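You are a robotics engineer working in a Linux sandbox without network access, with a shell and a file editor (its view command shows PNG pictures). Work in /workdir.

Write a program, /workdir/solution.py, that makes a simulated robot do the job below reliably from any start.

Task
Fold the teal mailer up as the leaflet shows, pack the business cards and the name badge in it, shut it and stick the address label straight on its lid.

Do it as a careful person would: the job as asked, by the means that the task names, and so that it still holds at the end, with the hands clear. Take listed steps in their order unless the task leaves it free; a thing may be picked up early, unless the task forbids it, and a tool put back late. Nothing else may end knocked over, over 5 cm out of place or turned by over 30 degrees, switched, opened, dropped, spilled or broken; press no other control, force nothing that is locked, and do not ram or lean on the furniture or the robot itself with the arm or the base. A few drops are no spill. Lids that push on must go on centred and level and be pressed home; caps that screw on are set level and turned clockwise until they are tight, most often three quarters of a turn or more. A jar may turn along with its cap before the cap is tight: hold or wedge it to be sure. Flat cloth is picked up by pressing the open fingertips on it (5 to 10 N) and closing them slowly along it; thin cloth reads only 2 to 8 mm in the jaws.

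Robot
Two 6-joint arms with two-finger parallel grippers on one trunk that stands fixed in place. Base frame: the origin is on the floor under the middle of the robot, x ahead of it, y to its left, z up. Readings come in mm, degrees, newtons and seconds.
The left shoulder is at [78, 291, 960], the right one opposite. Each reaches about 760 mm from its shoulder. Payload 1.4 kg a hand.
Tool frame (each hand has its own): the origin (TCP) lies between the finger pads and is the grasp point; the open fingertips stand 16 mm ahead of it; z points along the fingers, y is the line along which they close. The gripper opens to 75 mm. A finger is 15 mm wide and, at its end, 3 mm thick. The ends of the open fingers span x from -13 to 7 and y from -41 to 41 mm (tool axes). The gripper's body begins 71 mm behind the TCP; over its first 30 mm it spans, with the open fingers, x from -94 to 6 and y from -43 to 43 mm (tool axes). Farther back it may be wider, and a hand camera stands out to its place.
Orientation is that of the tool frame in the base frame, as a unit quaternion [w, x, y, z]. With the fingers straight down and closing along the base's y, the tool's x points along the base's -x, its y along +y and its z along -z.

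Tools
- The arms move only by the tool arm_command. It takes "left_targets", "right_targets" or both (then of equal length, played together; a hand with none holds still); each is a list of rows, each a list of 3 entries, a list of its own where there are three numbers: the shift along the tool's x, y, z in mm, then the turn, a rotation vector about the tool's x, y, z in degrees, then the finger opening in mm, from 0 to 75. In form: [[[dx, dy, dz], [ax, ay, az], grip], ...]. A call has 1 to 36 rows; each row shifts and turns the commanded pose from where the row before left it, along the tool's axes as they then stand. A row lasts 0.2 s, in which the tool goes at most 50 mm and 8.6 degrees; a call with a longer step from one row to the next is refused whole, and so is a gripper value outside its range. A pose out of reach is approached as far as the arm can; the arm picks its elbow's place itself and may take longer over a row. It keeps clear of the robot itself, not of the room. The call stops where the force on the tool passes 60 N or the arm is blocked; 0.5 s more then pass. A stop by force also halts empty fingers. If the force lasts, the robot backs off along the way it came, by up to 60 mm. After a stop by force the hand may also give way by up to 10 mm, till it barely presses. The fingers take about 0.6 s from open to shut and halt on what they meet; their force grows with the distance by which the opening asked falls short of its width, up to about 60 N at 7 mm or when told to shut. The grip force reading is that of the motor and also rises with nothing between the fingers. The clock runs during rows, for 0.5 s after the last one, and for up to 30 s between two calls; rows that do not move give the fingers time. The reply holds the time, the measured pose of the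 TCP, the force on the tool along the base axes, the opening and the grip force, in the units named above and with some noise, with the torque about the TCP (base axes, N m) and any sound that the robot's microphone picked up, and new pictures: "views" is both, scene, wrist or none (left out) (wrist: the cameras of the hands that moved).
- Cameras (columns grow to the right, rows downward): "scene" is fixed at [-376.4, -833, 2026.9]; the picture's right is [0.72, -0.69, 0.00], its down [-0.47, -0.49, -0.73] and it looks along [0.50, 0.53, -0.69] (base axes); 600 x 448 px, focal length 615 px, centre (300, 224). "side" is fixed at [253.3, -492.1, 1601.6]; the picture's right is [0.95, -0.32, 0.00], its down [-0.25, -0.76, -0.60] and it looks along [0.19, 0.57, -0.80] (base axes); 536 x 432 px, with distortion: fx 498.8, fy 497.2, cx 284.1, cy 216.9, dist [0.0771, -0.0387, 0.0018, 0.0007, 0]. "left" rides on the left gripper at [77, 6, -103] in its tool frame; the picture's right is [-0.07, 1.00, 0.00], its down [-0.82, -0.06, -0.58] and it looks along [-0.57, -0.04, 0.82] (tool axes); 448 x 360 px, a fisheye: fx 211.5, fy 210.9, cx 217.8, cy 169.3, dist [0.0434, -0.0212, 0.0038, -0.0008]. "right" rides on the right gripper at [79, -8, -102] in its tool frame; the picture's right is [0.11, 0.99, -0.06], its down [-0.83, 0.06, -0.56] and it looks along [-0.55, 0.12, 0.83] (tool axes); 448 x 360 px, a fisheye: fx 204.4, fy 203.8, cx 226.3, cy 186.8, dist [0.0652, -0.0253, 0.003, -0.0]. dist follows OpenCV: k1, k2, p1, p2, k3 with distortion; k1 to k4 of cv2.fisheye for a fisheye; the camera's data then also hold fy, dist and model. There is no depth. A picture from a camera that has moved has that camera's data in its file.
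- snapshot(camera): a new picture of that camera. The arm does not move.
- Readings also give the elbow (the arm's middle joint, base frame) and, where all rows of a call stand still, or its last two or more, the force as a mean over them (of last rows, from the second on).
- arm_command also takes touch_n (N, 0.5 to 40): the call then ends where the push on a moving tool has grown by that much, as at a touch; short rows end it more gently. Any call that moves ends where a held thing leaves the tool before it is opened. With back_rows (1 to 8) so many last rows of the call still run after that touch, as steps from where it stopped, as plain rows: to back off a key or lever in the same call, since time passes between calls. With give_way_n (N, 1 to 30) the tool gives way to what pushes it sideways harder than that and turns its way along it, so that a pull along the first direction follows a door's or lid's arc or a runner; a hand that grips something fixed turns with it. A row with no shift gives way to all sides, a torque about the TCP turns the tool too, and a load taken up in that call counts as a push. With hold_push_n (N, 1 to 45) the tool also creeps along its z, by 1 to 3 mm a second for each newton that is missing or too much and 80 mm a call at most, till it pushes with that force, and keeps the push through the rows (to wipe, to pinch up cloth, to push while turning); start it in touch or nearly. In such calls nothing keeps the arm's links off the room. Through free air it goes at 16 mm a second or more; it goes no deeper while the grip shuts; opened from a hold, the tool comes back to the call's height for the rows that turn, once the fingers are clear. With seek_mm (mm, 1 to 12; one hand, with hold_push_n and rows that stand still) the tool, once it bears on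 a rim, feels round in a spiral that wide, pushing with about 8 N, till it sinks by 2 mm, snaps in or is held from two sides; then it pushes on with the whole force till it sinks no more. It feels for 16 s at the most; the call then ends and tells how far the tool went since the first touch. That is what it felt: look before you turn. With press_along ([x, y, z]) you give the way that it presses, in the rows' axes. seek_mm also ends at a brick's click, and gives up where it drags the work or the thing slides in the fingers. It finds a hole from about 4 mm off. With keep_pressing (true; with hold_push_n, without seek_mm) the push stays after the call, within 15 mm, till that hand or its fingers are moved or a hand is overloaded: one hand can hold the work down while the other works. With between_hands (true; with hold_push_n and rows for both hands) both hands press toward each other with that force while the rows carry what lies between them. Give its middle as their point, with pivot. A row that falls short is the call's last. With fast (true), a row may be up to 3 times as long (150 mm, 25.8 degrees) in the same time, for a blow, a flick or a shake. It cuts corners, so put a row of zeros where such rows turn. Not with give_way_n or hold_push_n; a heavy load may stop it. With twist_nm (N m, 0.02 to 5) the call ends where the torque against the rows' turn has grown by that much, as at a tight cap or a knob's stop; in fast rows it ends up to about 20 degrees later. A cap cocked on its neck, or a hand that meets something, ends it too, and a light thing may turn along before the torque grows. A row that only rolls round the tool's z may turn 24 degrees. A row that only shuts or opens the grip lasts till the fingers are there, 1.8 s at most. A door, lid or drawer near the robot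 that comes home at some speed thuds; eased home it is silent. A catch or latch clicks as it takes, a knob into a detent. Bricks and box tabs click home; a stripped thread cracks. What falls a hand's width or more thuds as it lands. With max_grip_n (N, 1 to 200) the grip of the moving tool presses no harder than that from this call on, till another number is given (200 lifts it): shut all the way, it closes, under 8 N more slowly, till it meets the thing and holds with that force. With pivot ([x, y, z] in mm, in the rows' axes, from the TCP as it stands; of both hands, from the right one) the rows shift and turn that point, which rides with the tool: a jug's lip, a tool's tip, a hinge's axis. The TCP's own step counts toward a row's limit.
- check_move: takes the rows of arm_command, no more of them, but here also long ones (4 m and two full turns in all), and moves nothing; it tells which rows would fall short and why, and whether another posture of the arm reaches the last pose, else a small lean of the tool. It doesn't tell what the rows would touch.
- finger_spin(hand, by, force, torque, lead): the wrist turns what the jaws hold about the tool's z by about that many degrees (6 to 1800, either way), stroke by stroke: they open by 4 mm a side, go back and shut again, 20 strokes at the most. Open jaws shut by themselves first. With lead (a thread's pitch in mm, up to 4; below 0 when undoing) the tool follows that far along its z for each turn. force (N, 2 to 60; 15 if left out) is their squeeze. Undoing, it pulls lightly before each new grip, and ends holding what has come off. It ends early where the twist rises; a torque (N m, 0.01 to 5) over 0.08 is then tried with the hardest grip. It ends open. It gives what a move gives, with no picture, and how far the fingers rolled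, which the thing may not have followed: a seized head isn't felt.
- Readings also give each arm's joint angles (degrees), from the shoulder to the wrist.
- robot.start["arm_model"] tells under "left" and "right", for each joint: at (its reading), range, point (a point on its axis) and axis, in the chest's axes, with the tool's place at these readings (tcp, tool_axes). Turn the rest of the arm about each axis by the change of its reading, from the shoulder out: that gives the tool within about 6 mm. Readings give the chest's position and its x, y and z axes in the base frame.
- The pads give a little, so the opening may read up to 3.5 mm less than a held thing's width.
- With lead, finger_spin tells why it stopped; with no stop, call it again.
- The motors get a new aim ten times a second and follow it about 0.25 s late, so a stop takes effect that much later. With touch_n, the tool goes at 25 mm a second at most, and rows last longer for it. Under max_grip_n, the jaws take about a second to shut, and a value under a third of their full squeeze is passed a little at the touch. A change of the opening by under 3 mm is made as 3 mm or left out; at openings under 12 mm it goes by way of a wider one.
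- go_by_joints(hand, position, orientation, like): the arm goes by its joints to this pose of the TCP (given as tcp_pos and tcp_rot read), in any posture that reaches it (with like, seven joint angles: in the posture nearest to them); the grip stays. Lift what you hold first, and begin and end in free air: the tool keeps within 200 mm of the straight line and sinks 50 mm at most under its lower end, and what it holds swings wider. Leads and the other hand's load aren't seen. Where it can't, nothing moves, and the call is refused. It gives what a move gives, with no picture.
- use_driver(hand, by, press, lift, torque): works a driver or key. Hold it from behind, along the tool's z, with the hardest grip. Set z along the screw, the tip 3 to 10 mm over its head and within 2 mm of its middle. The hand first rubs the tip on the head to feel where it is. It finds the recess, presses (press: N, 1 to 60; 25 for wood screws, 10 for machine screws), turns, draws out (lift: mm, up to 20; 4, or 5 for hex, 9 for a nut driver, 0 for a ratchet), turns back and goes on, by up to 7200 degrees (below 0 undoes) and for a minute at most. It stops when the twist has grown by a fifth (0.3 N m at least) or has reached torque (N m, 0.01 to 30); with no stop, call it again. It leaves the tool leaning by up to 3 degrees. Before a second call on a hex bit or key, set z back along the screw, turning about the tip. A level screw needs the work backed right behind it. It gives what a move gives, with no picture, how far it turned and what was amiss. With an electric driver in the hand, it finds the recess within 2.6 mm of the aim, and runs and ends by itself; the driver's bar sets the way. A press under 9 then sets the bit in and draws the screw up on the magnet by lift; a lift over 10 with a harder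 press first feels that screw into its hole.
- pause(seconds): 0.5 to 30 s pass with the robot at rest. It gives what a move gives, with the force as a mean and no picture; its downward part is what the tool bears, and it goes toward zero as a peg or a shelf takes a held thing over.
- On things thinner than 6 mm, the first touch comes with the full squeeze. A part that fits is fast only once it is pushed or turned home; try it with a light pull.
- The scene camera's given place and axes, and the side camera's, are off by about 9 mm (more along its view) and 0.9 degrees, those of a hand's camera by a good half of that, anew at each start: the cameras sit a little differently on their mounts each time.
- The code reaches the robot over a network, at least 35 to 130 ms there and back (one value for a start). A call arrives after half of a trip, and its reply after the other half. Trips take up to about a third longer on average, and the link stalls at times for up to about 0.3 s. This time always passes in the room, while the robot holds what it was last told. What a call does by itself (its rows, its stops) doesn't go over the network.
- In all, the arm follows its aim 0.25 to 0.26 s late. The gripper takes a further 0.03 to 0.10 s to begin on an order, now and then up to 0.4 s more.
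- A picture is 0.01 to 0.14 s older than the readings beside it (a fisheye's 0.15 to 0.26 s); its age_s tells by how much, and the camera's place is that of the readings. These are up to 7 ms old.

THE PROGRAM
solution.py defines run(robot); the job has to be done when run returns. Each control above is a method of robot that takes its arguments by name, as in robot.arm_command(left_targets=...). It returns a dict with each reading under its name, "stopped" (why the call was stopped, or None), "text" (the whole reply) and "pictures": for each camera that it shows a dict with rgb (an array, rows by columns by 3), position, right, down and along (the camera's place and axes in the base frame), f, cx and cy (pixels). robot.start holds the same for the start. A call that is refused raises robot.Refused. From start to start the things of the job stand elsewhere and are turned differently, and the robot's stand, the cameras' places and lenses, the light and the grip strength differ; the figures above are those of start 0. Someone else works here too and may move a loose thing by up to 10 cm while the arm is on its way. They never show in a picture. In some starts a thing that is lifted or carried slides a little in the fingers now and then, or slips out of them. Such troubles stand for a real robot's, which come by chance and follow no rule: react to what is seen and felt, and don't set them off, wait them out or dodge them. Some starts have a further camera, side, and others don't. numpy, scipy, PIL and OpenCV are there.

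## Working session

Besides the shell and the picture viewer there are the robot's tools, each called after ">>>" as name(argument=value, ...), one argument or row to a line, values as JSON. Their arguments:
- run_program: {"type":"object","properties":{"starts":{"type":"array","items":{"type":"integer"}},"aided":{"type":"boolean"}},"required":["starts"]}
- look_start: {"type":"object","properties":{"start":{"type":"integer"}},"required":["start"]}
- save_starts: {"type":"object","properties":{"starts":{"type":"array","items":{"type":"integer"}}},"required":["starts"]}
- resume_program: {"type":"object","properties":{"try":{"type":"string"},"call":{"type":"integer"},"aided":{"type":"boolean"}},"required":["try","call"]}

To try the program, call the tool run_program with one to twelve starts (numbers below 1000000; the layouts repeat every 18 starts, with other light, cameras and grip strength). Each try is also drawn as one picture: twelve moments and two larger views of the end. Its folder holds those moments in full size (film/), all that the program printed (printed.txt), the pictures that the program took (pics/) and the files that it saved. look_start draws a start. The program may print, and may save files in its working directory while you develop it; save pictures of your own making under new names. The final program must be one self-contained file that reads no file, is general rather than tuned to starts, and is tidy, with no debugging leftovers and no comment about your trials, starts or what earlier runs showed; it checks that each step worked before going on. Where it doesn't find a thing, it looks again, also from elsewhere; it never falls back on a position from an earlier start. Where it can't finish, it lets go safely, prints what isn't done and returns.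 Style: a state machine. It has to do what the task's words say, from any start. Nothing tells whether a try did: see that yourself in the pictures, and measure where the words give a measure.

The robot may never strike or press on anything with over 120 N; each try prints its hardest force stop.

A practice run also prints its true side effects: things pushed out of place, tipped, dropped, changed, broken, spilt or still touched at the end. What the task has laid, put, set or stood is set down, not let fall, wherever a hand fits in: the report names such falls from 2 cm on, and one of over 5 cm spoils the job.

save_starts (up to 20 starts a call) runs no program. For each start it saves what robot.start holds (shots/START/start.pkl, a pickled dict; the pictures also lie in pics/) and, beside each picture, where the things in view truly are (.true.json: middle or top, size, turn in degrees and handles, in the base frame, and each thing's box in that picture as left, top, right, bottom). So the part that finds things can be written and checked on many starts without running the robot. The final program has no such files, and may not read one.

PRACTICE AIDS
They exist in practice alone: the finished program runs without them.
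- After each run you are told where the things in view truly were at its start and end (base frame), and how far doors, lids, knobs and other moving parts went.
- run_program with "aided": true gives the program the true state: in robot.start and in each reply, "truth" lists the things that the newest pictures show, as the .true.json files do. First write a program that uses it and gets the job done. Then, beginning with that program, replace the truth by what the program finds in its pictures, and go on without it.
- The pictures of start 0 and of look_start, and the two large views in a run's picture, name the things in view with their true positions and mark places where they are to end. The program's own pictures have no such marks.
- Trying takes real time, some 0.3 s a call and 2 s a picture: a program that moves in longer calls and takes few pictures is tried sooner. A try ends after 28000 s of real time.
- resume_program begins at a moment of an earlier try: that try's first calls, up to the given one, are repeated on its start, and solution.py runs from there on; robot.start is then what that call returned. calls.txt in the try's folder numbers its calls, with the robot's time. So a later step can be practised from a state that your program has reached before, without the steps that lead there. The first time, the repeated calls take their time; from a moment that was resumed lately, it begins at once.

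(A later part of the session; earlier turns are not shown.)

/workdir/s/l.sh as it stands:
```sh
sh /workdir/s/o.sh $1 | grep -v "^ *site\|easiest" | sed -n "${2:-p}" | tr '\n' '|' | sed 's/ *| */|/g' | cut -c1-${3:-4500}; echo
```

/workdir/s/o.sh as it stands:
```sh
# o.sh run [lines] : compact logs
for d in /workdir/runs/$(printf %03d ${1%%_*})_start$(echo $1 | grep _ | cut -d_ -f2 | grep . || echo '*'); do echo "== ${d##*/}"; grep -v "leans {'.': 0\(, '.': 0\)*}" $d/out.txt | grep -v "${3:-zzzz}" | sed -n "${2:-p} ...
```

```bash
cd /workdir/s && cat 60_motion.py 30_mailer.py
```

```text
# -------------------------------------------------------------------------------------- moving

Way = namedtuple('Way', 'pose grip force speed', defaults=(0.0, (0, 0, 0), 12.0))
Way.__doc__ = """A waypoint: fingertip pose, opening, force to exert, and mm a row on the way there."""
ROW_SHIFT, ROW_TURN, CALL_ROWS = 48.0, 8.3, 36
FULL_SQUEEZE, GENTLE_SQUEEZE = 200, 12


class Arm:
    """One arm: what it was told, what it reads, and how its readings differ from the truth."""

    def __init__(self, hand, reply):
        self.hand = hand
        self.errors = ERROR_MEAN.copy()
        self.white = white_of(reply['pictures'][hand]['rgb'])
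        self.squeeze = FULL_SQUEEZE
        self.load = None                        # the thing held, posed in the fingertips' frame
        self.read(reply)
        self.camera = Camera(reply['pictures'][hand])
        self.mount = inv(self.reading) @ self.camera.told_pose
        self.aim = Way(self.pose, WIDE_OPEN)
        self.restart()

    def read(self, reply):
        w, x, y, z = reply[self.hand + '_tcp_rot']
        self.reading = (shift(*reply[self.hand + '_tcp_pos']) @ spin(np.degrees(Rotation.from_quat([x, y, z, w]).as_rotvec()))
                        @ shift(0, 0, TIP_BEYOND_TCP))
        self.joints = joints_for(self.hand, self.reading)[0]
        self.width, self.grip_force = reply[self.hand + '_gripper_width'], reply[self.hand + '_gripper_force']

    def restart(self, command=None):
        """Takes the measured pose as the commanded one, as the robot does after a stop."""
        self.command = self.reading if command is None else command
        self.wanted, self.lead = self.joints, np.zeros(6)
        self.aim = Way(self.pose, self.aim.grip)

    @property
    def pose(self):
        return true_tip_pose(self.hand, self.joints, self.errors)

    def held(self):
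        """The thing held, posed in the base frame."""
        return self.load._replace(pose=self.pose @ self.load.pose)

    def has_lost_item(self):
        return self.load is not None and self.width < 10

    def joints_to_reach(self, poses):
        """The motor angles at which the fingertips truly are at these poses."""
        joints = joints_for(self.hand, poses)[0]
        for _ in range(3):
            nominal = tip_pose(self.hand, joints) @ inv(true_tip_pose(self.hand, joints, self.errors)) @ poses
            joints = joints_for(self.hand, nominal)[0]
        return joints

    def view(self, picture):
        view = View(picture, self.white)
        view.hand, view.joints, view.reading = self.hand, self.joints, self.reading
        self.correct(view)
        return view

    def correct(self, view):
        view.pose = true_camera_pose(self.hand, view.joints, view.told_pose, self.errors)

    def spheres(self, joints, grip, upper_arm=False):
        """The spheres that cover the arm and what it holds."""
        centres, radii = body_spheres(self.hand, joints, grip, upper_arm)
        if self.load is None:
            return centres, radii
        return np.concatenate([centres, carry(tip_pose(self.hand, joints), self.load.corners())], -2), np.r_[radii, [10] * 8]

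    def commands(self, ways):
        """Poses to command for these row-sized steps, led ahead for friction and for the force."""
        joints = self.joints_to_reach(np.array([way.pose for way in ways]))
        frames = link_frames(self.hand, joints)
        torques = joint_torques(self.hand, frames, place(frames[:, 6]), [way.force for way in ways])
        led = joints + torques / JOINT_STIFFNESS
        for row, wanted in zip(led, joints):
            change = wanted - self.wanted
            self.lead = self.lead + np.clip(np.sign(change) * JOINT_DRAG - self.lead, -np.abs(change), np.abs(change))
            self.wanted = wanted
            row += self.lead
        self.aim = ways[-1]
        return tip_pose(self.hand, np.clip(led, JOINT_LOW + 0.7, JOINT_HIGH - 0.7))

    def row_toward(self, pose, grip):
        """One row that goes as far toward a commanded pose as a row may, and whether it arrives."""
        tcp = shift(0, 0, -TIP_BEYOND_TCP)
        step = inv(self.command @ tcp) @ pose @ tcp
        offset, rotvec = place(step), rotvec_of(step)
        excess = max(1.0, norm(offset) / ROW_SHIFT, norm(rotvec) / ROW_TURN)
        self.command = self.command @ tcp @ shift(*offset / excess) @ spin(rotvec / excess) @ inv(tcp)
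        return [(offset / excess).tolist(), (rotvec / excess).tolist(), float(np.clip(grip, 0, WIDE_OPEN))], excess == 1


def in_rows(starts, plans):
    """Cuts the hands' waypoints into steps of one row each, in step with each other."""
    steps = {hand: [] for hand in plans}
    last = dict(starts)
    for ways in zip(*plans.values()):
        legs = [(last[hand], way) for hand, way in zip(plans, ways)]
        count = 1
        for a, b in legs:
            distance, angle = apart(a.pose, b.pose)
            count = max(count, distance / b.speed, angle / min(7.5, 0.6 * b.speed), norm(np.subtract(a.force, b.force)) / 3)
        fractions = np.linspace(0, 1, int(np.ceil(count - 1e-6)) + 1)[1:]
        for hand, (a, b) in zip(plans, legs):
            steps[hand] += [Way(pose, b.grip, a.force + part * np.subtract(b.force, a.force))
                            for pose, part in zip(blend(a.pose, b.pose, fractions), fractions)]
            last[hand] = b
    return steps


def lookout(hand, x, y, height):
    out = np.array([x - SHOULDER[hand][X], y - SHOULDER[hand][Y], 0])
    return shift(x, y, height) @ facing(-UP + unit(out) * (norm(out) - 220) / 400, -out)


class Hands:
    """Both arms, moved in true fingertip poses and kept clear of what the bench model holds."""

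    def __init__(self, robot, bench):
        self.robot, self.bench = robot, bench
        self.arms = {hand: Arm(hand, robot.start) for hand in HANDS}
        self.random = np.random.default_rng(0)
        self.clicks = 0

    def __getitem__(self, hand):
        return self.arms[hand]

    def take(self, reply):
        for arm in self.arms.values():
            if arm.hand + '_tcp_pos' in reply:
                arm.read(reply)
        self.clicks += str(reply.get('heard', '')).count('click')
        return reply

    def look(self, hand):
        return self[hand].view(self.take(self.robot.snapshot(camera=hand))['pictures'][hand])

    def wait(self, seconds):
        self.take(self.robot.pause(seconds=seconds))

    def play(self, steps):
        """Sends row-sized steps in one call; tells how many of them were done."""
        before = {hand: self[hand].command for hand in steps}
        commands = {hand: self[hand].commands(ways) for hand, ways in steps.items()}
        rows, origins = {hand: [] for hand in steps}, []
        done = 0
        while done < len(next(iter(steps.values()))) and len(origins) < CALL_ROWS:
            arrived = True
            for hand, ways in steps.items():
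                row, there = self[hand].row_toward(commands[hand][done], ways[done].grip)
                rows[hand].append(row)
                arrived &= there
            origins.append(done)
            done += arrived
        try:
            reply = self.take(self.robot.arm_command(max_grip_n=min(self[hand].squeeze for hand in rows),
                                                     **{hand + '_targets': rows[hand] for hand in rows}))
        except self.robot.Refused as refusal:
            for hand, command in before.items():
                self[hand].restart(command)
            raise Setback(f'a move was refused: {refusal}') from refusal
        short = [hand for hand in steps if any(key.startswith(hand) and 'reach' in key for key in reply)]
        if not reply['stopped'] and not short:
            return done
        for hand in HANDS if reply['stopped'] else short:
            self[hand].restart()
        if 'left the tool' not in str(reply['stopped']):
            raise Setback(reply['stopped'] or 'a pose was out of reach')
        if self[RIGHT].has_lost_item():
            raise Setback(f'the {self[RIGHT].load.name} slipped')
        row = [int(word) for word in reply['stopped'].split() if word.isdigit()] + [1]
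        return origins[min(row[0], len(origins)) - 1] + 1

    def together(self, plans):
        """Moves the hands through their waypoints, of which each has equally many."""
        steps = in_rows({hand: self[hand].aim for hand in plans}, plans)
        while any(steps.values()):
            done = self.play({hand: ways[:CALL_ROWS] for hand, ways in steps.items()})
            steps = {hand: ways[done:] for hand, ways in steps.items()}

    def follow(self, hand, ways):
        self.together({hand: ways})

    def settle(self, hand, tolerance=1.5):
        """Leads the command on, in free air, till the hand has really arrived."""
        arm = self[hand]
        for _ in range(2):
            if apart(arm.pose, arm.aim.pose)[0] < tolerance:
                return
            arm.lead = np.clip(arm.lead + 0.8 * (arm.wanted - arm.joints), -1.5, 1.5)
            self.follow(hand, [arm.aim])

    def press_on(self, hand):
        """Leads a pushing hand on by what it lags behind its aim."""
        arm = self[hand]
        goal, push = arm.aim.pose, unit(arm.aim.force)
        for _ in range(3):
            lag = min(place(goal - arm.pose) @ push, 12)
            if lag < 1.2:
                return
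            self.follow(hand, [arm.aim._replace(pose=shift(*lag * push) @ arm.aim.pose, speed=5)])

    def let_go(self, hand, slack):
        """Halves a hand's push and squeeze without moving it, opens the jaws, and ends the push."""
        arm = self[hand]
        here, opening = arm.pose, min(arm.width + slack, WIDE_OPEN)
        eased = Way(blend(arm.aim.pose, here, [0.55])[0], max(arm.width - 3.2, arm.aim.grip), 0.5 * np.array(arm.aim.force))
        self.follow(hand, [eased] * 2 + [eased._replace(grip=opening)] * 3 + [Way(here, opening)])

    def clearance(self, hand, joints, grip):
        """The least gap between an arm at these angles and anything else."""
        other = self[OTHER[hand]]
        spheres = self[hand].spheres(joints, grip)
        return np.minimum(self.bench.clearance(*spheres),
                          sphere_gap(spheres, other.spheres(joints_for(other.hand, other.pose)[0], other.width, True)))

    def route(self, hand, goal, grip, margin):
        """A clear way through joint space to a pose, as a list of joint angles, or None."""
        ends = np.array([self[hand].aim.pose, goal])
        count = 260
        vias = blend(*ends, np.clip(self.random.uniform(-0.3, 1.3, count), 0, 1))
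        vias[:, :3, 3] += (self.random.normal([-20, -30 * SIDE[hand], 70], 70, (count, 3))
                           * self.random.uniform(0.2, 1.6, (count, 1)))
        backed = [pose for d in (25, 60, 110) for end in ends for pose in (shift(0, 0, d) @ end, end @ shift(0, 0, -d))]
        nodes, reach = joints_for(hand, np.concatenate([ends, backed, vias]))
        gaps = self.clearance(hand, nodes, grip)

        def is_clear(joints):
            away = norm(place(tip_pose(hand, joints))[:, None] - place(ends), axis=-1)
            return self.clearance(hand, joints, grip) > np.minimum((gaps[:2] - 3 + 0.2 * away).min(1), margin)

        nodes = nodes[(is_clear(nodes) & (reach > 7)) | (np.arange(len(nodes)) < 2)]
        tips = place(tip_pose(hand, nodes))
        lengths = norm(tips[:, None] - tips, axis=-1) + 2 * np.abs(nodes[:, None] - nodes).max(-1)
        costs, checked = lengths + 60, set()
        for _ in range(500):
            total, before = csgraph.dijkstra(costs, indices=0, return_predecessors=True)
            if np.isinf(total[1]):
                break
            chain = [1]
            while chain[0]:
                chain.insert(0, before[chain[0]])
            for a, b in zip(chain, chain[1:]):
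                if (a, b) not in checked and not is_clear(np.linspace(nodes[a], nodes[b], int(lengths[a, b] / 14) + 3)).all():
                    costs[a, b] = costs[b, a] = np.inf
                    costs[:, [node for node in (a, b) if node > 1]] += 12
                    break
                checked.add((a, b))
            else:
                return nodes[chain]
        return None

    def go(self, hand, pose, grip=None, speed=36.0):
        """Takes a hand through free air to a pose."""
        grip = self[hand].aim.grip if grip is None else grip
        if joints_for(hand, pose)[1] < -3:
            raise Setback('a pose is out of reach')
        for margin in (22, 12, 6):
            route = self.route(hand, pose, grip, margin)
            if route is not None:
                break
        else:
            raise Setback('there is no clear way')
        poses = tip_pose(hand, np.vstack([np.linspace(a, b, 120) for a, b in zip(route, route[1:])]))
        steps = inv(poses[:-1]) @ poses[1:]
        effort = np.r_[0, np.cumsum(np.maximum(norm(place(steps), axis=1) / speed, norm(rotvec_of(steps), axis=1) / 7.2))]
        paces = np.r_[0.35, 0.7, np.ones(int(effort[-1])), 0.6, 0.3, 0.1]
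        marks = np.searchsorted(effort, np.cumsum(paces)[:-1] / paces.sum() * effort[-1])
        self.follow(hand, [Way(step, grip, speed=ROW_SHIFT) for step in list(poses[marks]) + [pose]])

    def park(self, hand):
        self.go(hand, lookout(hand, 300, -380 * SIDE[hand], 1020))

    def make_way(self, hand, poses):
        """Parks the other hand if it is in the way of these poses."""
        other = self[OTHER[hand]]
        spheres = self[hand].spheres(joints_for(hand, poses)[0], WIDE_OPEN / 2, True)
        if sphere_gap(spheres, other.spheres(other.joints, other.width, True)).min() < 25:
            self.park(other.hand)


# ---------------------------------------------------------------------------------- the mailer

CARD = 2.2                                  # thickness
HALF_WIDTH, HALF_DEPTH, WALL = 100.6, 55.0, 57.8
LID_DEPTH, LID_HALF_WIDTH, FLAP = 107.9, 92.6, 51.8
BLANK_MIDDLE, BLANK_RADIUS = (0, 44, 0), 238.0      # the smallest circle round the flat blank
BLANK_BALANCE = (0, 58, 0)
Panel = namedtuple('Panel', 'name parent hinge axis corners')


def die_cut():
    """The panels as they lie in the flat blank, each after the one that it hangs on."""
    def both_halves(half):
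        return half + [(-x, y) for x, y in half[::-1] if x]

    forward, backward = np.array([1, 0, 0]), np.array([-1, 0, 0])
    panels = [
        Panel('floor', None, (0, 0, 0), forward, both_halves([(100.6, -55), (100.6, 55)])),
        Panel('front', 'floor', (0, -55, 0), backward,
              both_halves([(98.4, -55), (98.4, -112.7), (10, -112.7), (7, -105.7), (0, -102.7)])),
        Panel('back', 'floor', (0, 55, 0), forward, both_halves([(98.4, 55), (98.4, 112.8)])),
        Panel('lid', 'back', (0, 112.8, 0), forward, both_halves([(92.6, 112.8), (92.6, 220.7)])),
        Panel('flap', 'lid', (0, 220.7, 0), forward,
              both_halves([(87, 220.7), (87, 252), (85, 261), (78, 269), (68, 272.5)]))]
    ear = np.array([(98.4, 57.5), (146.7, 57.5), (146.7, 95.5), (122, 109.5), (98.4, 111.3)])
    wing = [(92.6, 115.5), (104, 118), (116, 126), (128, 140), (140, 158), (140, 198.5), (92.6, 216)]
    for side, s in SIDE.items():
        for name, parent, corners in (
                ('front ear', 'front', ear * [1, -1]), ('back ear', 'back', ear), ('wing', 'lid', wing),
                ('outer', 'floor', [(100.6, -55), (158.8, -55), (158.8, 55), (100.6, 55)]),
                ('top', side + ' outer', [(158.8, -53), (163.7, -53), (163.7, 53), (158.8, 53)]),
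                ('inner', side + ' top', [(163.7, -52.7), (220.3, -49), (220.3, 49), (163.7, 52.7)])):
            corners = np.array(corners) * [s, 1]
            panels.append(Panel(f'{side} {name}', parent, (corners[0, 0], 0, 0), np.array([0, -s, 0]), corners))
    return panels


PANELS = die_cut()
PANEL = {panel.name: index for index, panel in enumerate(PANELS)}
HINGES = np.array([panel.hinge for panel in PANELS], float)
HINGE_AXES = np.array([panel.axis for panel in PANELS], float)


def hangs_on(index):
    """The creases that move a panel."""
    parent = PANELS[index].parent
    return [index] + hangs_on(PANEL[parent]) if parent else []


MOVED_BY = np.array([[crease in hangs_on(index) for crease in PANEL.values()] for index in PANEL.values()])
EDGES = [along_edges(panel.corners, 4) for panel in PANELS]
EDGE_POINTS, EDGE_NORMALS = (np.vstack(part) for part in zip(*EDGES))
EDGE_PANEL = np.concatenate([[index] * len(points) for index, (points, _) in enumerate(EDGES)])
ALL_PANELS = np.arange(len(PANELS))
MAP_REACH = 280


def panel_map():
    """Which panel lies at each half millimetre of the flat blank (-1: none)."""
    panels = np.full((4 * MAP_REACH + 1, 4 * MAP_REACH + 1), -1, np.int8)
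    for index, panel in enumerate(PANELS):
        cv2.fillPoly(panels, [np.int32(np.round(2 * np.add(panel.corners, MAP_REACH)))], index)
    return panels


PANEL_MAP = panel_map()


def panel_at(points):
    cells = np.int32(2 * (np.clip(points[..., :2], -MAP_REACH, MAP_REACH) + MAP_REACH) + 0.5)
    return PANEL_MAP[cells[..., Y], cells[..., X]]


EDGE_IS_CUT = panel_at(EDGE_POINTS + 1.2 * EDGE_NORMALS) < 0


def locked_side(side):
    """The angles that a locked side wall holds."""
    return {'front': 90, 'back': 90, f'{side} front ear': 90, f'{side} back ear': 90,
            f'{side} outer': 90, f'{side} top': 88, f'{side} inner': 92}


class Mailer:
    """The mailer's pose and the angle of each crease (0: flat)."""

    def __init__(self, pose, angles=None):
        self.pose = pose
        self.angles = np.zeros(len(PANELS)) if angles is None else angles
        folds = shift(*HINGES.T) @ spin(HINGE_AXES * self.angles[:, None]) @ shift(*-HINGES.T)
        frames = []
        for panel, fold in zip(PANELS, folds):
            frames.append(frames[PANEL[panel.parent]] @ fold if panel.parent else pose)
        self.frames = np.array(frames)

    def __getitem__(self, name):
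        return self.angles[PANEL[name]]

    def folded(self, changes):
        angles = self.angles.copy()
        for name, angle in changes.items():
            angles[PANEL[name]] = angle
        return Mailer(self.pose, angles)

    def moved(self, pose):
        return Mailer(pose, self.angles)

    def edges(self, eye=None):
        """Points on all panels' edges (on the face that an eye sees), the outward direction and the normal."""
        frames = self.frames[EDGE_PANEL]
        points, outward = (np.einsum('nij,nj->ni', frames[:, :3, :3], v) for v in (EDGE_POINTS, EDGE_NORMALS))
        points, faces = points + place(frames), frames[:, :3, 2]
        if eye is not None:
            points += faces * np.sign(((eye - points) * faces).sum(1))[:, None] * CARD / 2
        return points, outward, faces

    def depths(self, eye, rays, panels=ALL_PANELS):
        """For each of these panels, at which multiple of each ray from the eye it is met (inf: not at all)."""
        local = inv(self.frames[panels])
        eyes, rays = carry(local, [eye]), rays @ np.swapaxes(local[:, :3, :3], 1, 2)
        depths = -eyes[..., Z] / (rays[..., Z] + 1e-12)
        met = panel_at(eyes + depths[..., None] * rays) == panels[:, None]
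        return np.where(met & (depths > 0), depths, np.inf)

    def blocks(self):
        blocks = []
        for panel, frame in zip(PANELS, self.frames):
            low, high = np.min(panel.corners, 0), np.max(panel.corners, 0)
            blocks.append((frame @ shift(*(low + high) / 2, 0), np.r_[(high - low) / 2, CARD / 2]))
        return blocks
```

```bash
cd /workdir/s && cat 65_eyes.py 72_handling.py
```

```text
# ------------------------------------------------------------------------------------- looking

SIGHT_LINE = 19                                 # the middle of the unhidden field, above a camera's axis
SURE = 0.28                                     # least score of a thing that is really seen


class Eyes:
    """Keeps the bench model true, with the cameras on the hands."""
    LOOKOUTS = ((330, 480), (430, 300), (400, 100), (300, 30), (300, 200))

    def __init__(self, hands):
        self.hands, self.bench, self.random = hands, hands.bench, hands.random
        self.fixed = {'floor'}                  # creases that can no longer move

    def look_round(self, hand):
        views = []
        for x, y in self.LOOKOUTS:
            self.hands.go(hand, lookout(hand, x, -y * SIDE[hand], 1000), WIDE_OPEN)
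            views.append(self.hands.look(hand))
        return views

    def calibration_poses(self, hand, blank, count):
        """Varied poses over the blank from which a hand's camera sees most of it."""
        arm, random, tries = self.hands[hand], self.random, 5000
        tips = random.uniform([300, -170, 70], [560, 170, 230], (tries, 3))
        tips += [0, place(blank)[Y] / 2 - 60 * SIDE[hand], place(blank)[Z]]
        poses = (shift(*tips.T) @ turn(X, SIDE[hand] * random.uniform(-15, 65, tries))
                 @ turn(Y, 180 - random.uniform(-15, 55, tries)) @ turn(Z, random.uniform(-180, 180, tries)))
        joints, margin = joints_for(hand, poses)
        seen = arm.camera.share_seen(poses @ arm.mount, carry(blank, EDGE_POINTS[::12]))
        good = np.flatnonzero((margin > 8) & (seen > 0.5))
        good = good[self.hands.clearance(hand, joints[good], WIDE_OPEN) > 25]
        if len(good) < count:
            raise Setback('the blank lies out of sight')
        scaled, chosen = joints[good] / [15, 15, 25, 35, 25, 50], [0]
        while len(chosen) < count:
            chosen.append(norm(scaled[:, None] - scaled[chosen], axis=-1).min(1).argmax())
        left, tour, at = list(good[chosen]), [], arm.joints
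        while left:
            tour.append(left.pop(np.abs(joints[left] - at).max(1).argmin()))
            at = joints[tour[-1]]
        return poses[tour]

    def circle_blank(self, hand):
        """One hand's pictures of the bench and the flat blank, and the blank's rough pose."""
        views = self.look_round(hand)
        (share, blank), view = max(((find_blank(view, self.bench.height), view) for view in views), key=lambda f: f[0][0])
        if share < 0.4:
            raise Setback('no flat mailer is to be seen')
        blank = view.pose @ inv(sight_blank(view, blank).camera)
        self.bench.corner[Z, 3] = place(blank)[Z]
        over_blank = norm(GRID[..., :2] - place(blank)[:2], axis=-1) < 120
        self.bench.set_clutter(np.where(over_blank, 20, self.bench.clutter))
        for pose in self.calibration_poses(hand, blank, 30):
            self.hands.go(hand, pose)
            views.append(self.hands.look(hand))
        self.hands.park(hand)
        return views, blank

    def survey(self):
        """Calibrates both arms on the flat blank, finds the things and maps the bench."""
        hands, bench = self.hands, self.bench
        for hand in sorted(HANDS, key=lambda hand: SIDE[hand] * place(hands[hand].pose)[Y]):
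            hands.park(hand)
        (left, blank), (right, _) = (self.circle_blank(hand) for hand in HANDS)
        guesses = {view: find_blank(view, bench.height)[1] for view in left + right}
        for _ in range(2):
            surveys = [ArmSurvey(views, [sight_blank(view, guesses[view]) for view in views]) for views in (left, right)]
            (hands[LEFT].errors, hands[RIGHT].errors), blank = calibrate(surveys, blank)
            for view in guesses:
                hands[view.hand].correct(view)
                guesses[view] = blank
        for survey in surveys:
            arm = hands[survey.hand]
            arm.aim = Way(arm.pose, WIDE_OPEN)
            if ((survey.misses(arm.errors, blank) ** 2).sum(1) > 40).mean() > 0.25:
                raise Setback('the pictures of the blank do not agree')
        bench.mailer = Mailer(blank)
        bench.corner[Z, 3] = place(blank)[Z] - CARD / 2
        wide = len(self.LOOKOUTS)
        for name in (CARDS, BADGE, LABEL):
            top = bench.height + LOOKS[FEEDER if name == LABEL else name].size[Z]
            if not (self.spot(name, left[:wide] + right[:wide], top) or self.spot(name, left[wide:] + right[wide:], top)):
                raise Setback(f'no {name} to be seen')
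        bench.corner, heights = map_bench(left + right, bench.mailer, bench.things.values())
        bench.set_clutter(heights)

    def aim(self, hand, points, direction, distance):
        """Aims a hand's camera at some points from about this direction and distance."""
        arm, random, count = self.hands[hand], self.random, 1500
        toward = unit(unit(direction) + random.normal(0, 0.3, (count, 3)) * random.uniform(0, 1.6, (count, 1)))
        ranges = distance * random.uniform(0.92, 1.35, count)
        cameras = (shift(*((points.min(0) + points.max(0)) / 2 + toward * ranges[:, None]).T)
                   @ turn(Z, atan(toward[:, Y], toward[:, X])) @ turn(Y, 180 + np.degrees(np.arccos(toward[:, Z])))
                   @ turn(Z, random.uniform(0, 360, count)) @ turn(X, -SIGHT_LINE))
        poses = cameras @ inv(arm.mount)
        joints, margin = joints_for(hand, poses)
        costs = (60 * norm(toward - unit(direction), axis=1) + 40 * np.abs(ranges / distance - 1) + 0.12 * np.abs(joints[:, 5])
                 + 0.05 * np.abs(joints - arm.joints).max(1) - 150 * arm.camera.share_seen(cameras, points))
        costs[(margin < 8) | (self.hands.clearance(hand, joints, WIDE_OPEN) < 32)] = np.inf
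        if np.isinf(costs.min()):
            raise Setback('there is no place to look from')
        self.hands.go(hand, poses[costs.argmin()], WIDE_OPEN)

    def note(self, thing):
        if thing.name == LABEL and place(thing.pose)[Z] > self.bench.height + LOOKS[FEEDER].size[Z] - 7:
            if thing.pose[:3, 0] @ self.bench.corner[:3, 0] < 0:
                thing = thing._replace(pose=thing.pose @ turn(Z, 180))
            self.bench.things[FEEDER] = Thing(FEEDER, thing.pose @ shift(FEEDER_BEHIND_LABEL, 0, 0), 1.0)
        self.bench.things[thing.name] = thing
        return thing

    def spot(self, name, views, top):
        """Searches pictures for a thing whose top lies at this height, and notes it."""
        score, thing = max((spot_thing(name, view, top) for view in views), key=lambda find: find[0])
        return self.note(thing) if score > SURE else None

    def find(self, name, hand):
        """A close look at a thing; where it is not, wider looks from other sides."""
        top = place(self.bench.things[name].pose)[Z]
        for distance, stray in ((210, 0), (320, 0), (320, 0.5), (360, 0.5), (360, 0.8)):
            for _ in range(2):
                last = place(self.bench.things[name].pose)
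                direction = UP + 0.3 * unit(SHOULDER[hand] - last) + self.random.normal(0, stray, 3) * [1, 1, 0]
                self.aim(hand, last[None], direction, distance)
                thing = self.spot(name, [self.hands.look(hand)], top)
                if thing is None:
                    break
                if distance == 210 and norm(place(thing.pose) - last) < 40:
                    return thing
                distance, stray = 210, 0
        raise Setback(f'no {name} to be seen')

    def confirm(self, name, hand):
        """From where the hand is, makes sure that a thing still lies where it was seen."""
        before = self.bench.things[name]
        share, thing = fit_thing(before, [self.hands.look(hand)])
        if share < 0.45 or norm(place(thing.pose) - place(before.pose)) > 7:
            raise Setback(f'the {name} moved')

    def watch(self, unsure=()):
        """The free hands bring the mailer's model up to date, from other places where need be; gives their views."""
        seen = self.bench.mailer
        free = sorted((hand for hand in HANDS if self.hands[hand].load is None), key=lambda hand: apart(self.hands[hand].pose, seen.pose))
        for stray in (0, 0.2, 0.4, 0.6):
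            aimed_at, points = seen, seen.edges()[0][::10]
            for hand in free:
                self.aim(hand, points, self.random.normal((-0.35, -0.7 * SIDE[hand], 1), (stray, stray, 0)),
                         150 + 0.28 * norm(np.ptp(points, axis=0)) + 100 * stray)
            views = [self.hands.look(hand) for hand in free]
            error, seen = self.track(views, unsure)
            if error < 0.12:
                self.bench.mailer = seen
                if apart(seen.pose, aimed_at.pose)[0] < 40:
                    return views
        raise Setback('the mailer is not to be made out')

    def track(self, views, unsure):
        held = [self.hands[hand].held() for hand in HANDS if self.hands[hand].load]
        for view, thing in itertools.product(views, [*self.bench.things.values(), *held]):
            view.overlook(thing)
        return find_mailer(self.bench.mailer, views, set(unsure) - self.fixed, set(PANEL) - self.fixed, self.random)


# ----------------------------------------------------------------------- moves in a thing's frame

def on_item(item, half_turn, tilt):
    """A grip across an item's width, with the hand leaning back along its length."""
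    return turn(Z, half_turn) @ shift(2, 0, 3 + 7 * abs(sin(tilt)) - item.size[Z]) @ turn(Y, 180 - tilt)


def pick_script(hand, item, hold):
    width = item.size[Y]
    wide, near = min(width + 22, WIDE_OPEN), width + 5
    return [Step(hand, [Way(shift(0, 0, 45) @ hold, wide)], True),
            Step(hand, [Way(hold, wide, speed=10)] * 2 + [Way(hold, near)] * 2),
            Step(hand, [Way(hold)] * 6, width=(width - 6, width + 5)),
            Step(hand, [Way(shift(0, 0, 45) @ hold)], width=(10, WIDE_OPEN))]


def put_script(hand, item, hold, depth, seat=np.eye(4)):
    """Brings an item in along its length, so much above its seat, and sets it down."""
    def at(x, z, back=0.0):
        return seat @ shift(x, 0, z) @ hold @ shift(0, 0, -back)

    loose = min(item.size[Y] + 14, WIDE_OPEN)
    return [Step(hand, [Way(at(-24, depth + 8))], True, (10, WIDE_OPEN)),
            Step(hand, [Way(at(-3, depth), speed=8), Way(at(-3, depth / 2), speed=8), Way(at(0, 2.5), speed=8), Way(at(0, 2.5))]),
            Step(hand, [Way(at(0, 2.5), loose)] * 4 + [Way(at(0, depth - 15, 25), loose)])]


def seat_in_mailer(item):
    """Where an item's top belongs: against the back wall, clear of where the wings and the flap come down."""
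    return shift({CARDS: 34, BADGE: -38}[item.name], HALF_DEPTH - item.size[X] / 2, item.size[Z] + CARD / 2) @ turn(Z, 90)


def rake_script(hand, item, heading, tilt, roll):
    """The shut fingers bear on an item's far edge and draw it nearer."""
    far = min(item.size[X] / max(abs(cos(heading)), 0.01), item.size[Y] / max(abs(sin(heading)), 0.01)) / 2 + 8

    def at(x, z, tilt):
        return turn(Z, heading) @ shift(far + x, 0, z) @ turn(Y, 180 - tilt) @ turn(Z, roll)

    after = max(tilt - 15, 15)
    return [Step(hand, [Way(at(-10, 35, tilt))], True),
            Step(hand, [Way(at(0, 5, tilt)), Way(at(0, -7, tilt), force=down(1.5)), Way(at(-105, -8, after), force=down(1.5), speed=9),
                        Way(at(-100, -6, after)), Way(at(-100, 40, after))])]


def on_label(x, z, swing, pitch, side, back=0.0):
    """Jaws round the label's free end; with a swing they come from aside and take a corner."""
    corner = -16 * np.clip(swing / 30, -1, 1)
    return shift(x, corner, z) @ turn(Z, swing) @ tip(-back, 0, 0, (cos(pitch), 0, -sin(pitch)), (0, side, 0))


def peel_script(hand, swing, pitch, side):
    def at(x, z, back=0.0, pitch=pitch):
        return on_label(x, z, swing, pitch, side, back)

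    return [Step(hand, [Way(at(-27, 14, 38), 26)], True),
            Step(hand, [Way(at(-27, 2, 24), 24), Way(at(-27, 0), 24, speed=8), Way(at(-27, 0), 24)]),
            Step(hand, [Way(at(-27, 0), 12)] + [Way(at(-27, 0))] * 4
                 + [Way(at(-25, 10), speed=5), Way(at(-21, 25), speed=5), Way(at(-17, 45), speed=5), Way(at(-20, 85), speed=8)])]


def lay_script(hand, swing, side):
    """Rolls the label down from its far end; the other hand pins it while the jaws draw off."""
    def at(x, z, pitch, back=0.0):
        return on_label(x, z, swing, pitch, side, back)

    return ([Step(hand, [Way(at(-19, 75, 30))], True)],
            [Step(hand, [Way(at(-19, 50, 30), speed=8)] + [Way(at(*stage), speed=5) for stage in ((-19, 36, 30), (-24, 20, 25), (-28, 6, 22))])],
            [Step(hand, [Way(at(-28, 9, 22), 12)] * 4 + [Way(at(-28, 9, 22, 30), 12, speed=5), Way(at(-28, 35, 22, 70), 12)])])
```

```bash
cd /workdir/s && sed -n '/^def joint_torques/,/^def body/p' 20_arm.py | head -30; grep -n "JOINT_STIFF\|JOINT_DRAG" 20_arm.py; sed -n '/^def fit_mailer/,$p' 40_vision.py; sh l.sh 90_5 '/fold_flap/,$p' 2500
```

```text
def joint_torques(hand, frames, point, force):
    """Torques (N m) about the joints' axes of a force that acts at a point."""
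    s = SIDE[hand]
    axes = np.stack([frames[..., j, :3, axis] for j, axis in enumerate(JOINT_AXIS)], -2)
    moments = np.cross(point[..., None, :] - frames[..., :6, :3, 3], np.asarray(force)[..., None, :])
    return (axes * moments).sum(-1) * [s, 1, 1, 1, s, s] / 1000


def true_tip_pose(hand, joints, errors):
    """Where the fingertips really are when the motors read these angles."""
    frames = link_frames(hand, joints)
    load = sum(joint_torques(hand, frames, place(frames[..., link, :, :] @ shift(*at)), -9.81 * kg * UP)
               * (np.arange(6) <= link) for link, kg, at in MASSES)
    bent = joints + errors[ZEROS]
    bent[..., 1:5] += errors[SAG] * load[..., 1:5]
    bent[..., 3:5] += errors[PLAY] * np.tanh(load[..., 3:5] / 0.1)
    base = shift(*SHOULDER[hand] + errors[BASE]) @ spin(np.r_[errors[TILT], 0]) @ shift(*-SHOULDER[hand])
    return base @ tip_pose(hand, bent)


def body_spheres(hand, joints, grip, upper_arm=False):
10:JOINT_STIFFNESS = np.radians([80.0, 80, 80, 10, 10, 10])      # N m for each degree of lag
11:JOINT_DRAG = np.array([0.13, 0.37, 0.25, 0.28, 0.26, 0.22])   # lag that friction causes
def fit_mailer(guess, views, pose_spread, angle_spread, camera_spread, reaches, noise=1.0):
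    """Fits the mailer's pose, its creases and the cameras' poses to its outline in the views."""
    own = 6 + len(PANELS)
    spread = np.maximum(np.r_[pose_spread, np.zeros(len(PANELS)) + angle_spread,
                              np.tile(camera_spread, len(views))], 1e-3)
    state = np.zeros(len(spread))
    mailer, cameras = guess, [view.pose for view in views]
    for reach in reaches:
        axes = np.einsum('nij,nj->ni', mailer.frames[:, :3, :3], HINGE_AXES)
        hinges = place(mailer.frames @ shift(*HINGES.T))
        rows, misses = [], []
        for k, (view, camera) in enumerate(zip(views, cameras)):
            points, panels, gains, miss = view.outline_misses(mailer, reach, camera)
            row = np.zeros((len(miss), len(state)))
            row[:, :6] = np.c_[gains, np.radians(np.cross(points - place(mailer.pose), gains))]
            row[:, 6:own] = np.radians((np.cross(points[:, None] - hinges, gains[:, None]) * axes).sum(-1)) * MOVED_BY[panels]
            row[:, own + 6 * k:own + 6 * k + 6] = -np.c_[gains, np.radians(np.cross(points - place(camera), gains))]
            rows.append(row)
            misses.append(miss)
        rows, misses = np.vstack(rows), np.concatenate(misses)
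        step, information = robust_step(rows, misses, state, spread, max(reach / 5, 0.5), noise * max(reach / 3, 1))
        state += step
        mailer = Mailer(nudge(guess.pose, state), guess.angles + state[6:own])
        cameras = [nudge(view.pose, state[own + 6 * k:]) for k, view in enumerate(views)]
    return Fit(mailer, cameras, information, int((np.abs(misses - rows @ step) < 1).sum()))


def seek_crease(mailer, name, expected, views, cameras):
    """The mailer with one crease at the angle that suits the pictures best."""
    def score(angle):
        trial = mailer.folded({name: angle})
        return sum(cv2.sumElems(evidence * view.silhouette(trial, camera))[0] + 40 * view.edge_support(relief, trial, moving, camera)
                   for view, camera, evidence, relief in sights) - abs(angle - expected)

    moving = MOVED_BY[:, PANEL[name]]
    sights = [(view, camera, view.evidence(), view.relief(mailer, ~moving, camera)) for view, camera in zip(views, cameras)]
    rough = max(np.r_[mailer[name], -24:124:3], key=score)
    return mailer.folded({name: max(rough + np.arange(-2, 3), key=score)})


def seek_pose(mailer, views, random):
    """The mailer, shifted and turned on the bench to where most of it falls on teal."""
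    points, moves = mailer.moved(np.eye(4)).edges()[0][::6], np.zeros((1, 3))
    evidences = [cv2.GaussianBlur(view.evidence(), (0, 0), 2) for view in views]
    for spread in (70, 30, 14, 7, 3):
        moves = random.choice(moves, 3000) + random.normal(0, [spread, spread, spread / 3], (3000, 3))
        poses = shift(moves[:, 0], moves[:, 1], 0) @ mailer.pose @ turn(Z, moves[:, 2])
        scores = sum(sample(evidence, view.project(carry(poses, points))).sum(1) for view, evidence in zip(views, evidences))
        moves = moves[np.argsort(-scores)[:30]]
    return mailer.moved(poses[scores.argmax()])


def mismatch(fit, views):
    """The share of the fitted mailer's area on which it and the pictures disagree."""
    wrong = area = 0
    for view, camera in zip(views, fit.cameras):
        mask = view.silhouette(fit.mailer, camera) > 0
        patches, _ = ndimage.label(ndimage.binary_fill_holes(ndimage.binary_opening(view.teal)))
        seen = np.isin(patches, patches[mask & (patches > 0)])
        wrong += ndimage.binary_opening((seen & ~mask) | (mask & ~seen & view.not_teal), iterations=2).sum()
        area += (mask & seen).sum()
    return (wrong + 100) / (area + 100)


def by_size(creases):
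    return sorted(creases, key=lambda name: (-MOVED_BY[:, PANEL[name]].sum(), name))


def refit_mailer(guess, views, unsure):
    """Fits a mailer that stands about where it is guessed, and whose unsure creases may have any angle."""
    def fitted(mailer, slack, reaches):
        fit = fit_mailer(mailer, views, [slack, slack, 0.5, 0.3, 0.3, slack / 2], 4, [1] * 3 + [0.25] * 3, reaches)
        level = shift(*place(fit.mailer.pose)[:2], place(guess.pose)[Z]) @ turn(Z, yaw_of(fit.mailer.pose))
        angles = np.where(loose | (np.abs(fit.mailer.angles - guess.angles) > 12), fit.mailer.angles, guess.angles)
        return fit._replace(mailer=Mailer(level, angles), cameras=level @ inv(fit.mailer.pose) @ fit.cameras)

    loose = np.isin(list(PANEL), [*unsure, 'front', 'back', 'lid'])
    fit = fitted(guess, 12, (16, 12, 8, 5, 3))
    for slack, reaches in ((12, (16, 12, 8, 5, 3)), (5, (8, 5, 3, 3))):
        mailer = fit.mailer
        for name in by_size(unsure):
            mailer = seek_crease(mailer, name, guess[name], views, fit.cameras)
        fit = fitted(mailer, slack, reaches)
    return fit


def find_mailer(guess, views, unsure, movable, random):
    """The mailer as the views show it and its mismatch; the search widens while that is large."""
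    def attempts():
        yield guess, unsure
        yield seek_pose(guess, views, random), unsure
        yield guess, movable
        for name in by_size(movable)[:1]:
            for angle in (guess[name], 55, 25, 0, 90):
                yield seek_pose(guess.folded({name: angle}), views, random), movable

    best = (np.inf, guess)
    for start, creases in attempts():
        fit = refit_mailer(start, views, creases)
        error = mismatch(fit, views)
        if error < best[0] - 0.015:
            best = (error, fit.mailer)
        if error < 0.04:
            break
    return best


def find_blank(view, height):
    """The flat blank's rough pose on a level at this height, and the share of it that is seen."""
    cell, half = 6.0, 44
    xs, ys = np.arange(-60, 1000, cell), np.arange(-800, 800, cell)
    seen = sample(view.evidence(), view.project(level_points(xs, ys, height)))
    best = (-1, None)
    for yaw in range(0, 360, 4):
        centred = turn(Z, yaw) @ inv(shift(*BLANK_MIDDLE))
        shape = np.zeros((2 * half + 1, 2 * half + 1), np.float32)
        for panel in PANELS:
            corners = np.asarray(panel.corners) @ centred[:2, :2].T + centred[:2, 3]
            cv2.fillPoly(shape, [np.int32(16 * (corners[:, ::-1] / cell + half))], 1, shift=4)
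        scores = cv2.matchTemplate(seen, 2 * shape - cv2.dilate(shape, disc(3)), cv2.TM_CCORR) / shape.sum()
        i, j = np.unravel_index(scores.argmax(), scores.shape)
        if scores[i, j] > best[0]:
            best = (scores[i, j], shift(xs[i + half], ys[j + half], height) @ centred)
    return best


Sighting = namedtuple('Sighting', 'camera information support')


def sight_blank(view, blank):
    """The camera's pose in the frame of the flat blank, which lies roughly at this pose."""
    fit = fit_mailer(Mailer(blank), [view], np.zeros(6), 0, [15] * 3 + [4] * 3, (16, 12, 8, 5, 3, 3))
    rotation = np.kron(np.eye(2), blank[:3, :3])
    return Sighting(inv(blank) @ fit.cameras[0], rotation.T @ fit.information[-6:, -6:] @ rotation, fit.support)


def fingertip_pixels(views, expected):
    """Where the open fingertips show in a hand's pictures: they stay dark in all of them."""
    green = np.percentile([view.colour[..., 1] for view in views], 85, axis=0)
    right = unit(expected[1] - expected[0])
    down = np.array([-right[1], right[0]])
    offsets = np.arange(-30, 30, 0.2)
    tips = []
    for middle in expected:
        pixels = middle + offsets[:, None, None] * down + offsets[None, :, None] * right
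        patch = sample(green, pixels)
        parts, _ = ndimage.label(patch < (np.percentile(patch, 3) + np.percentile(patch[:150], 50)) / 2)
        rows, columns = np.nonzero(parts == 1 + np.bincount(parts.ravel())[1:].argmax())
        end = rows < rows.min() + 12
        tips.append(middle + offsets[rows.min()] * down + offsets[columns[end]].mean() * right)
    return np.array(tips)


#464 t1142 fold_flap|T 448,10,756/-96 LID=-2 fl=64|M [-0.5 1.1 -0.1] ?0.07|#480 t1208 fold_flap|#480 t1208 shut|leans {'r': 0, 'l': -24}|T 446,8,756/-102 LID=55 fl=54|#497 t1269 shut|T 445,5,756/-107|#512 t1316 shut|T 446,4,756/-112|M [-6.8 4.6 0.3] ?0.02 fr=78 ba=82 LID=63|#527 t1364 shut|T 438,12,756/-117|M [-11.4 8.1 0.4] ?0.04 fr=79 ba=77 LID=71|#542 t1413 shut|#542 t1413 take_label|label -30 -1 [ 0 1255.4] 0.0|#550 t1438 stick_label|~#551 address label [426 8 869] -123 36|T 437,12,756/-117|M [-0.4 1.8 -0.1] ?0.02 fr=83|~#557 address label [436 1 869] -125 36|#564 t1464 press_label|~#566 address label [416 8 847] -120 34|press_label: no address label to be seen|#577 t1498 press_label|T 412,24,756/-121 fr=84|M [ 1.9 1 -0.1] ?0.00 fr=89 lw=81 rw=68|press_label: no address label to be seen|#592 t1530 press_label|T 412,24,756/-121 fr=90|M [-0.7 1.3 0.1] ?0.02 fr=84 lw=82 rw=67|press_label: no address label to be seen|#607 t1558 press_label|T 412,24,756/-121|M [0.1 1.6 0.3] ?0.02 fr=81 lw=82 rw=97|press_label: no address label to be seen|#622 t1590 press_label|T 412,24,756/-121|M [-0.7 0.6 0.4] ?0.02 fr=83 lw=80 rw=95|press_label: no address label to be seen|#639 t1626 press_label|T 412,24,756/-121|M [-0.1 1.7 0.1] ?0.01 fr=83 lw=83 rw=97|press_label: no address label to be seen|#654 t1654 press_label|T 412,24,756/-121|M [0.2 0.9 0.2] ?0.01 fr=84 lw=83 rw=97|press_label: no address label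 to be seen|#669 t1680 press_label|T 412,24,756/-121|M [0.7 0.7 0 ] ?0.02 fr=82 lw=80 rw=96|press_label: no address label to be seen|#686 t1714 press_label|T 412,24,756/-121|M [-0.3 1.5 0.1] ?0.02 fr=82 lw=80 rw=97|press_label: no address label to be seen|Not done: press label, inspect|T 412,24,756/-121|M [-0 2.1 -0.1] ?0.02 lw=82 rw=69|#707 t1757 real 1747 cpu 121|
```

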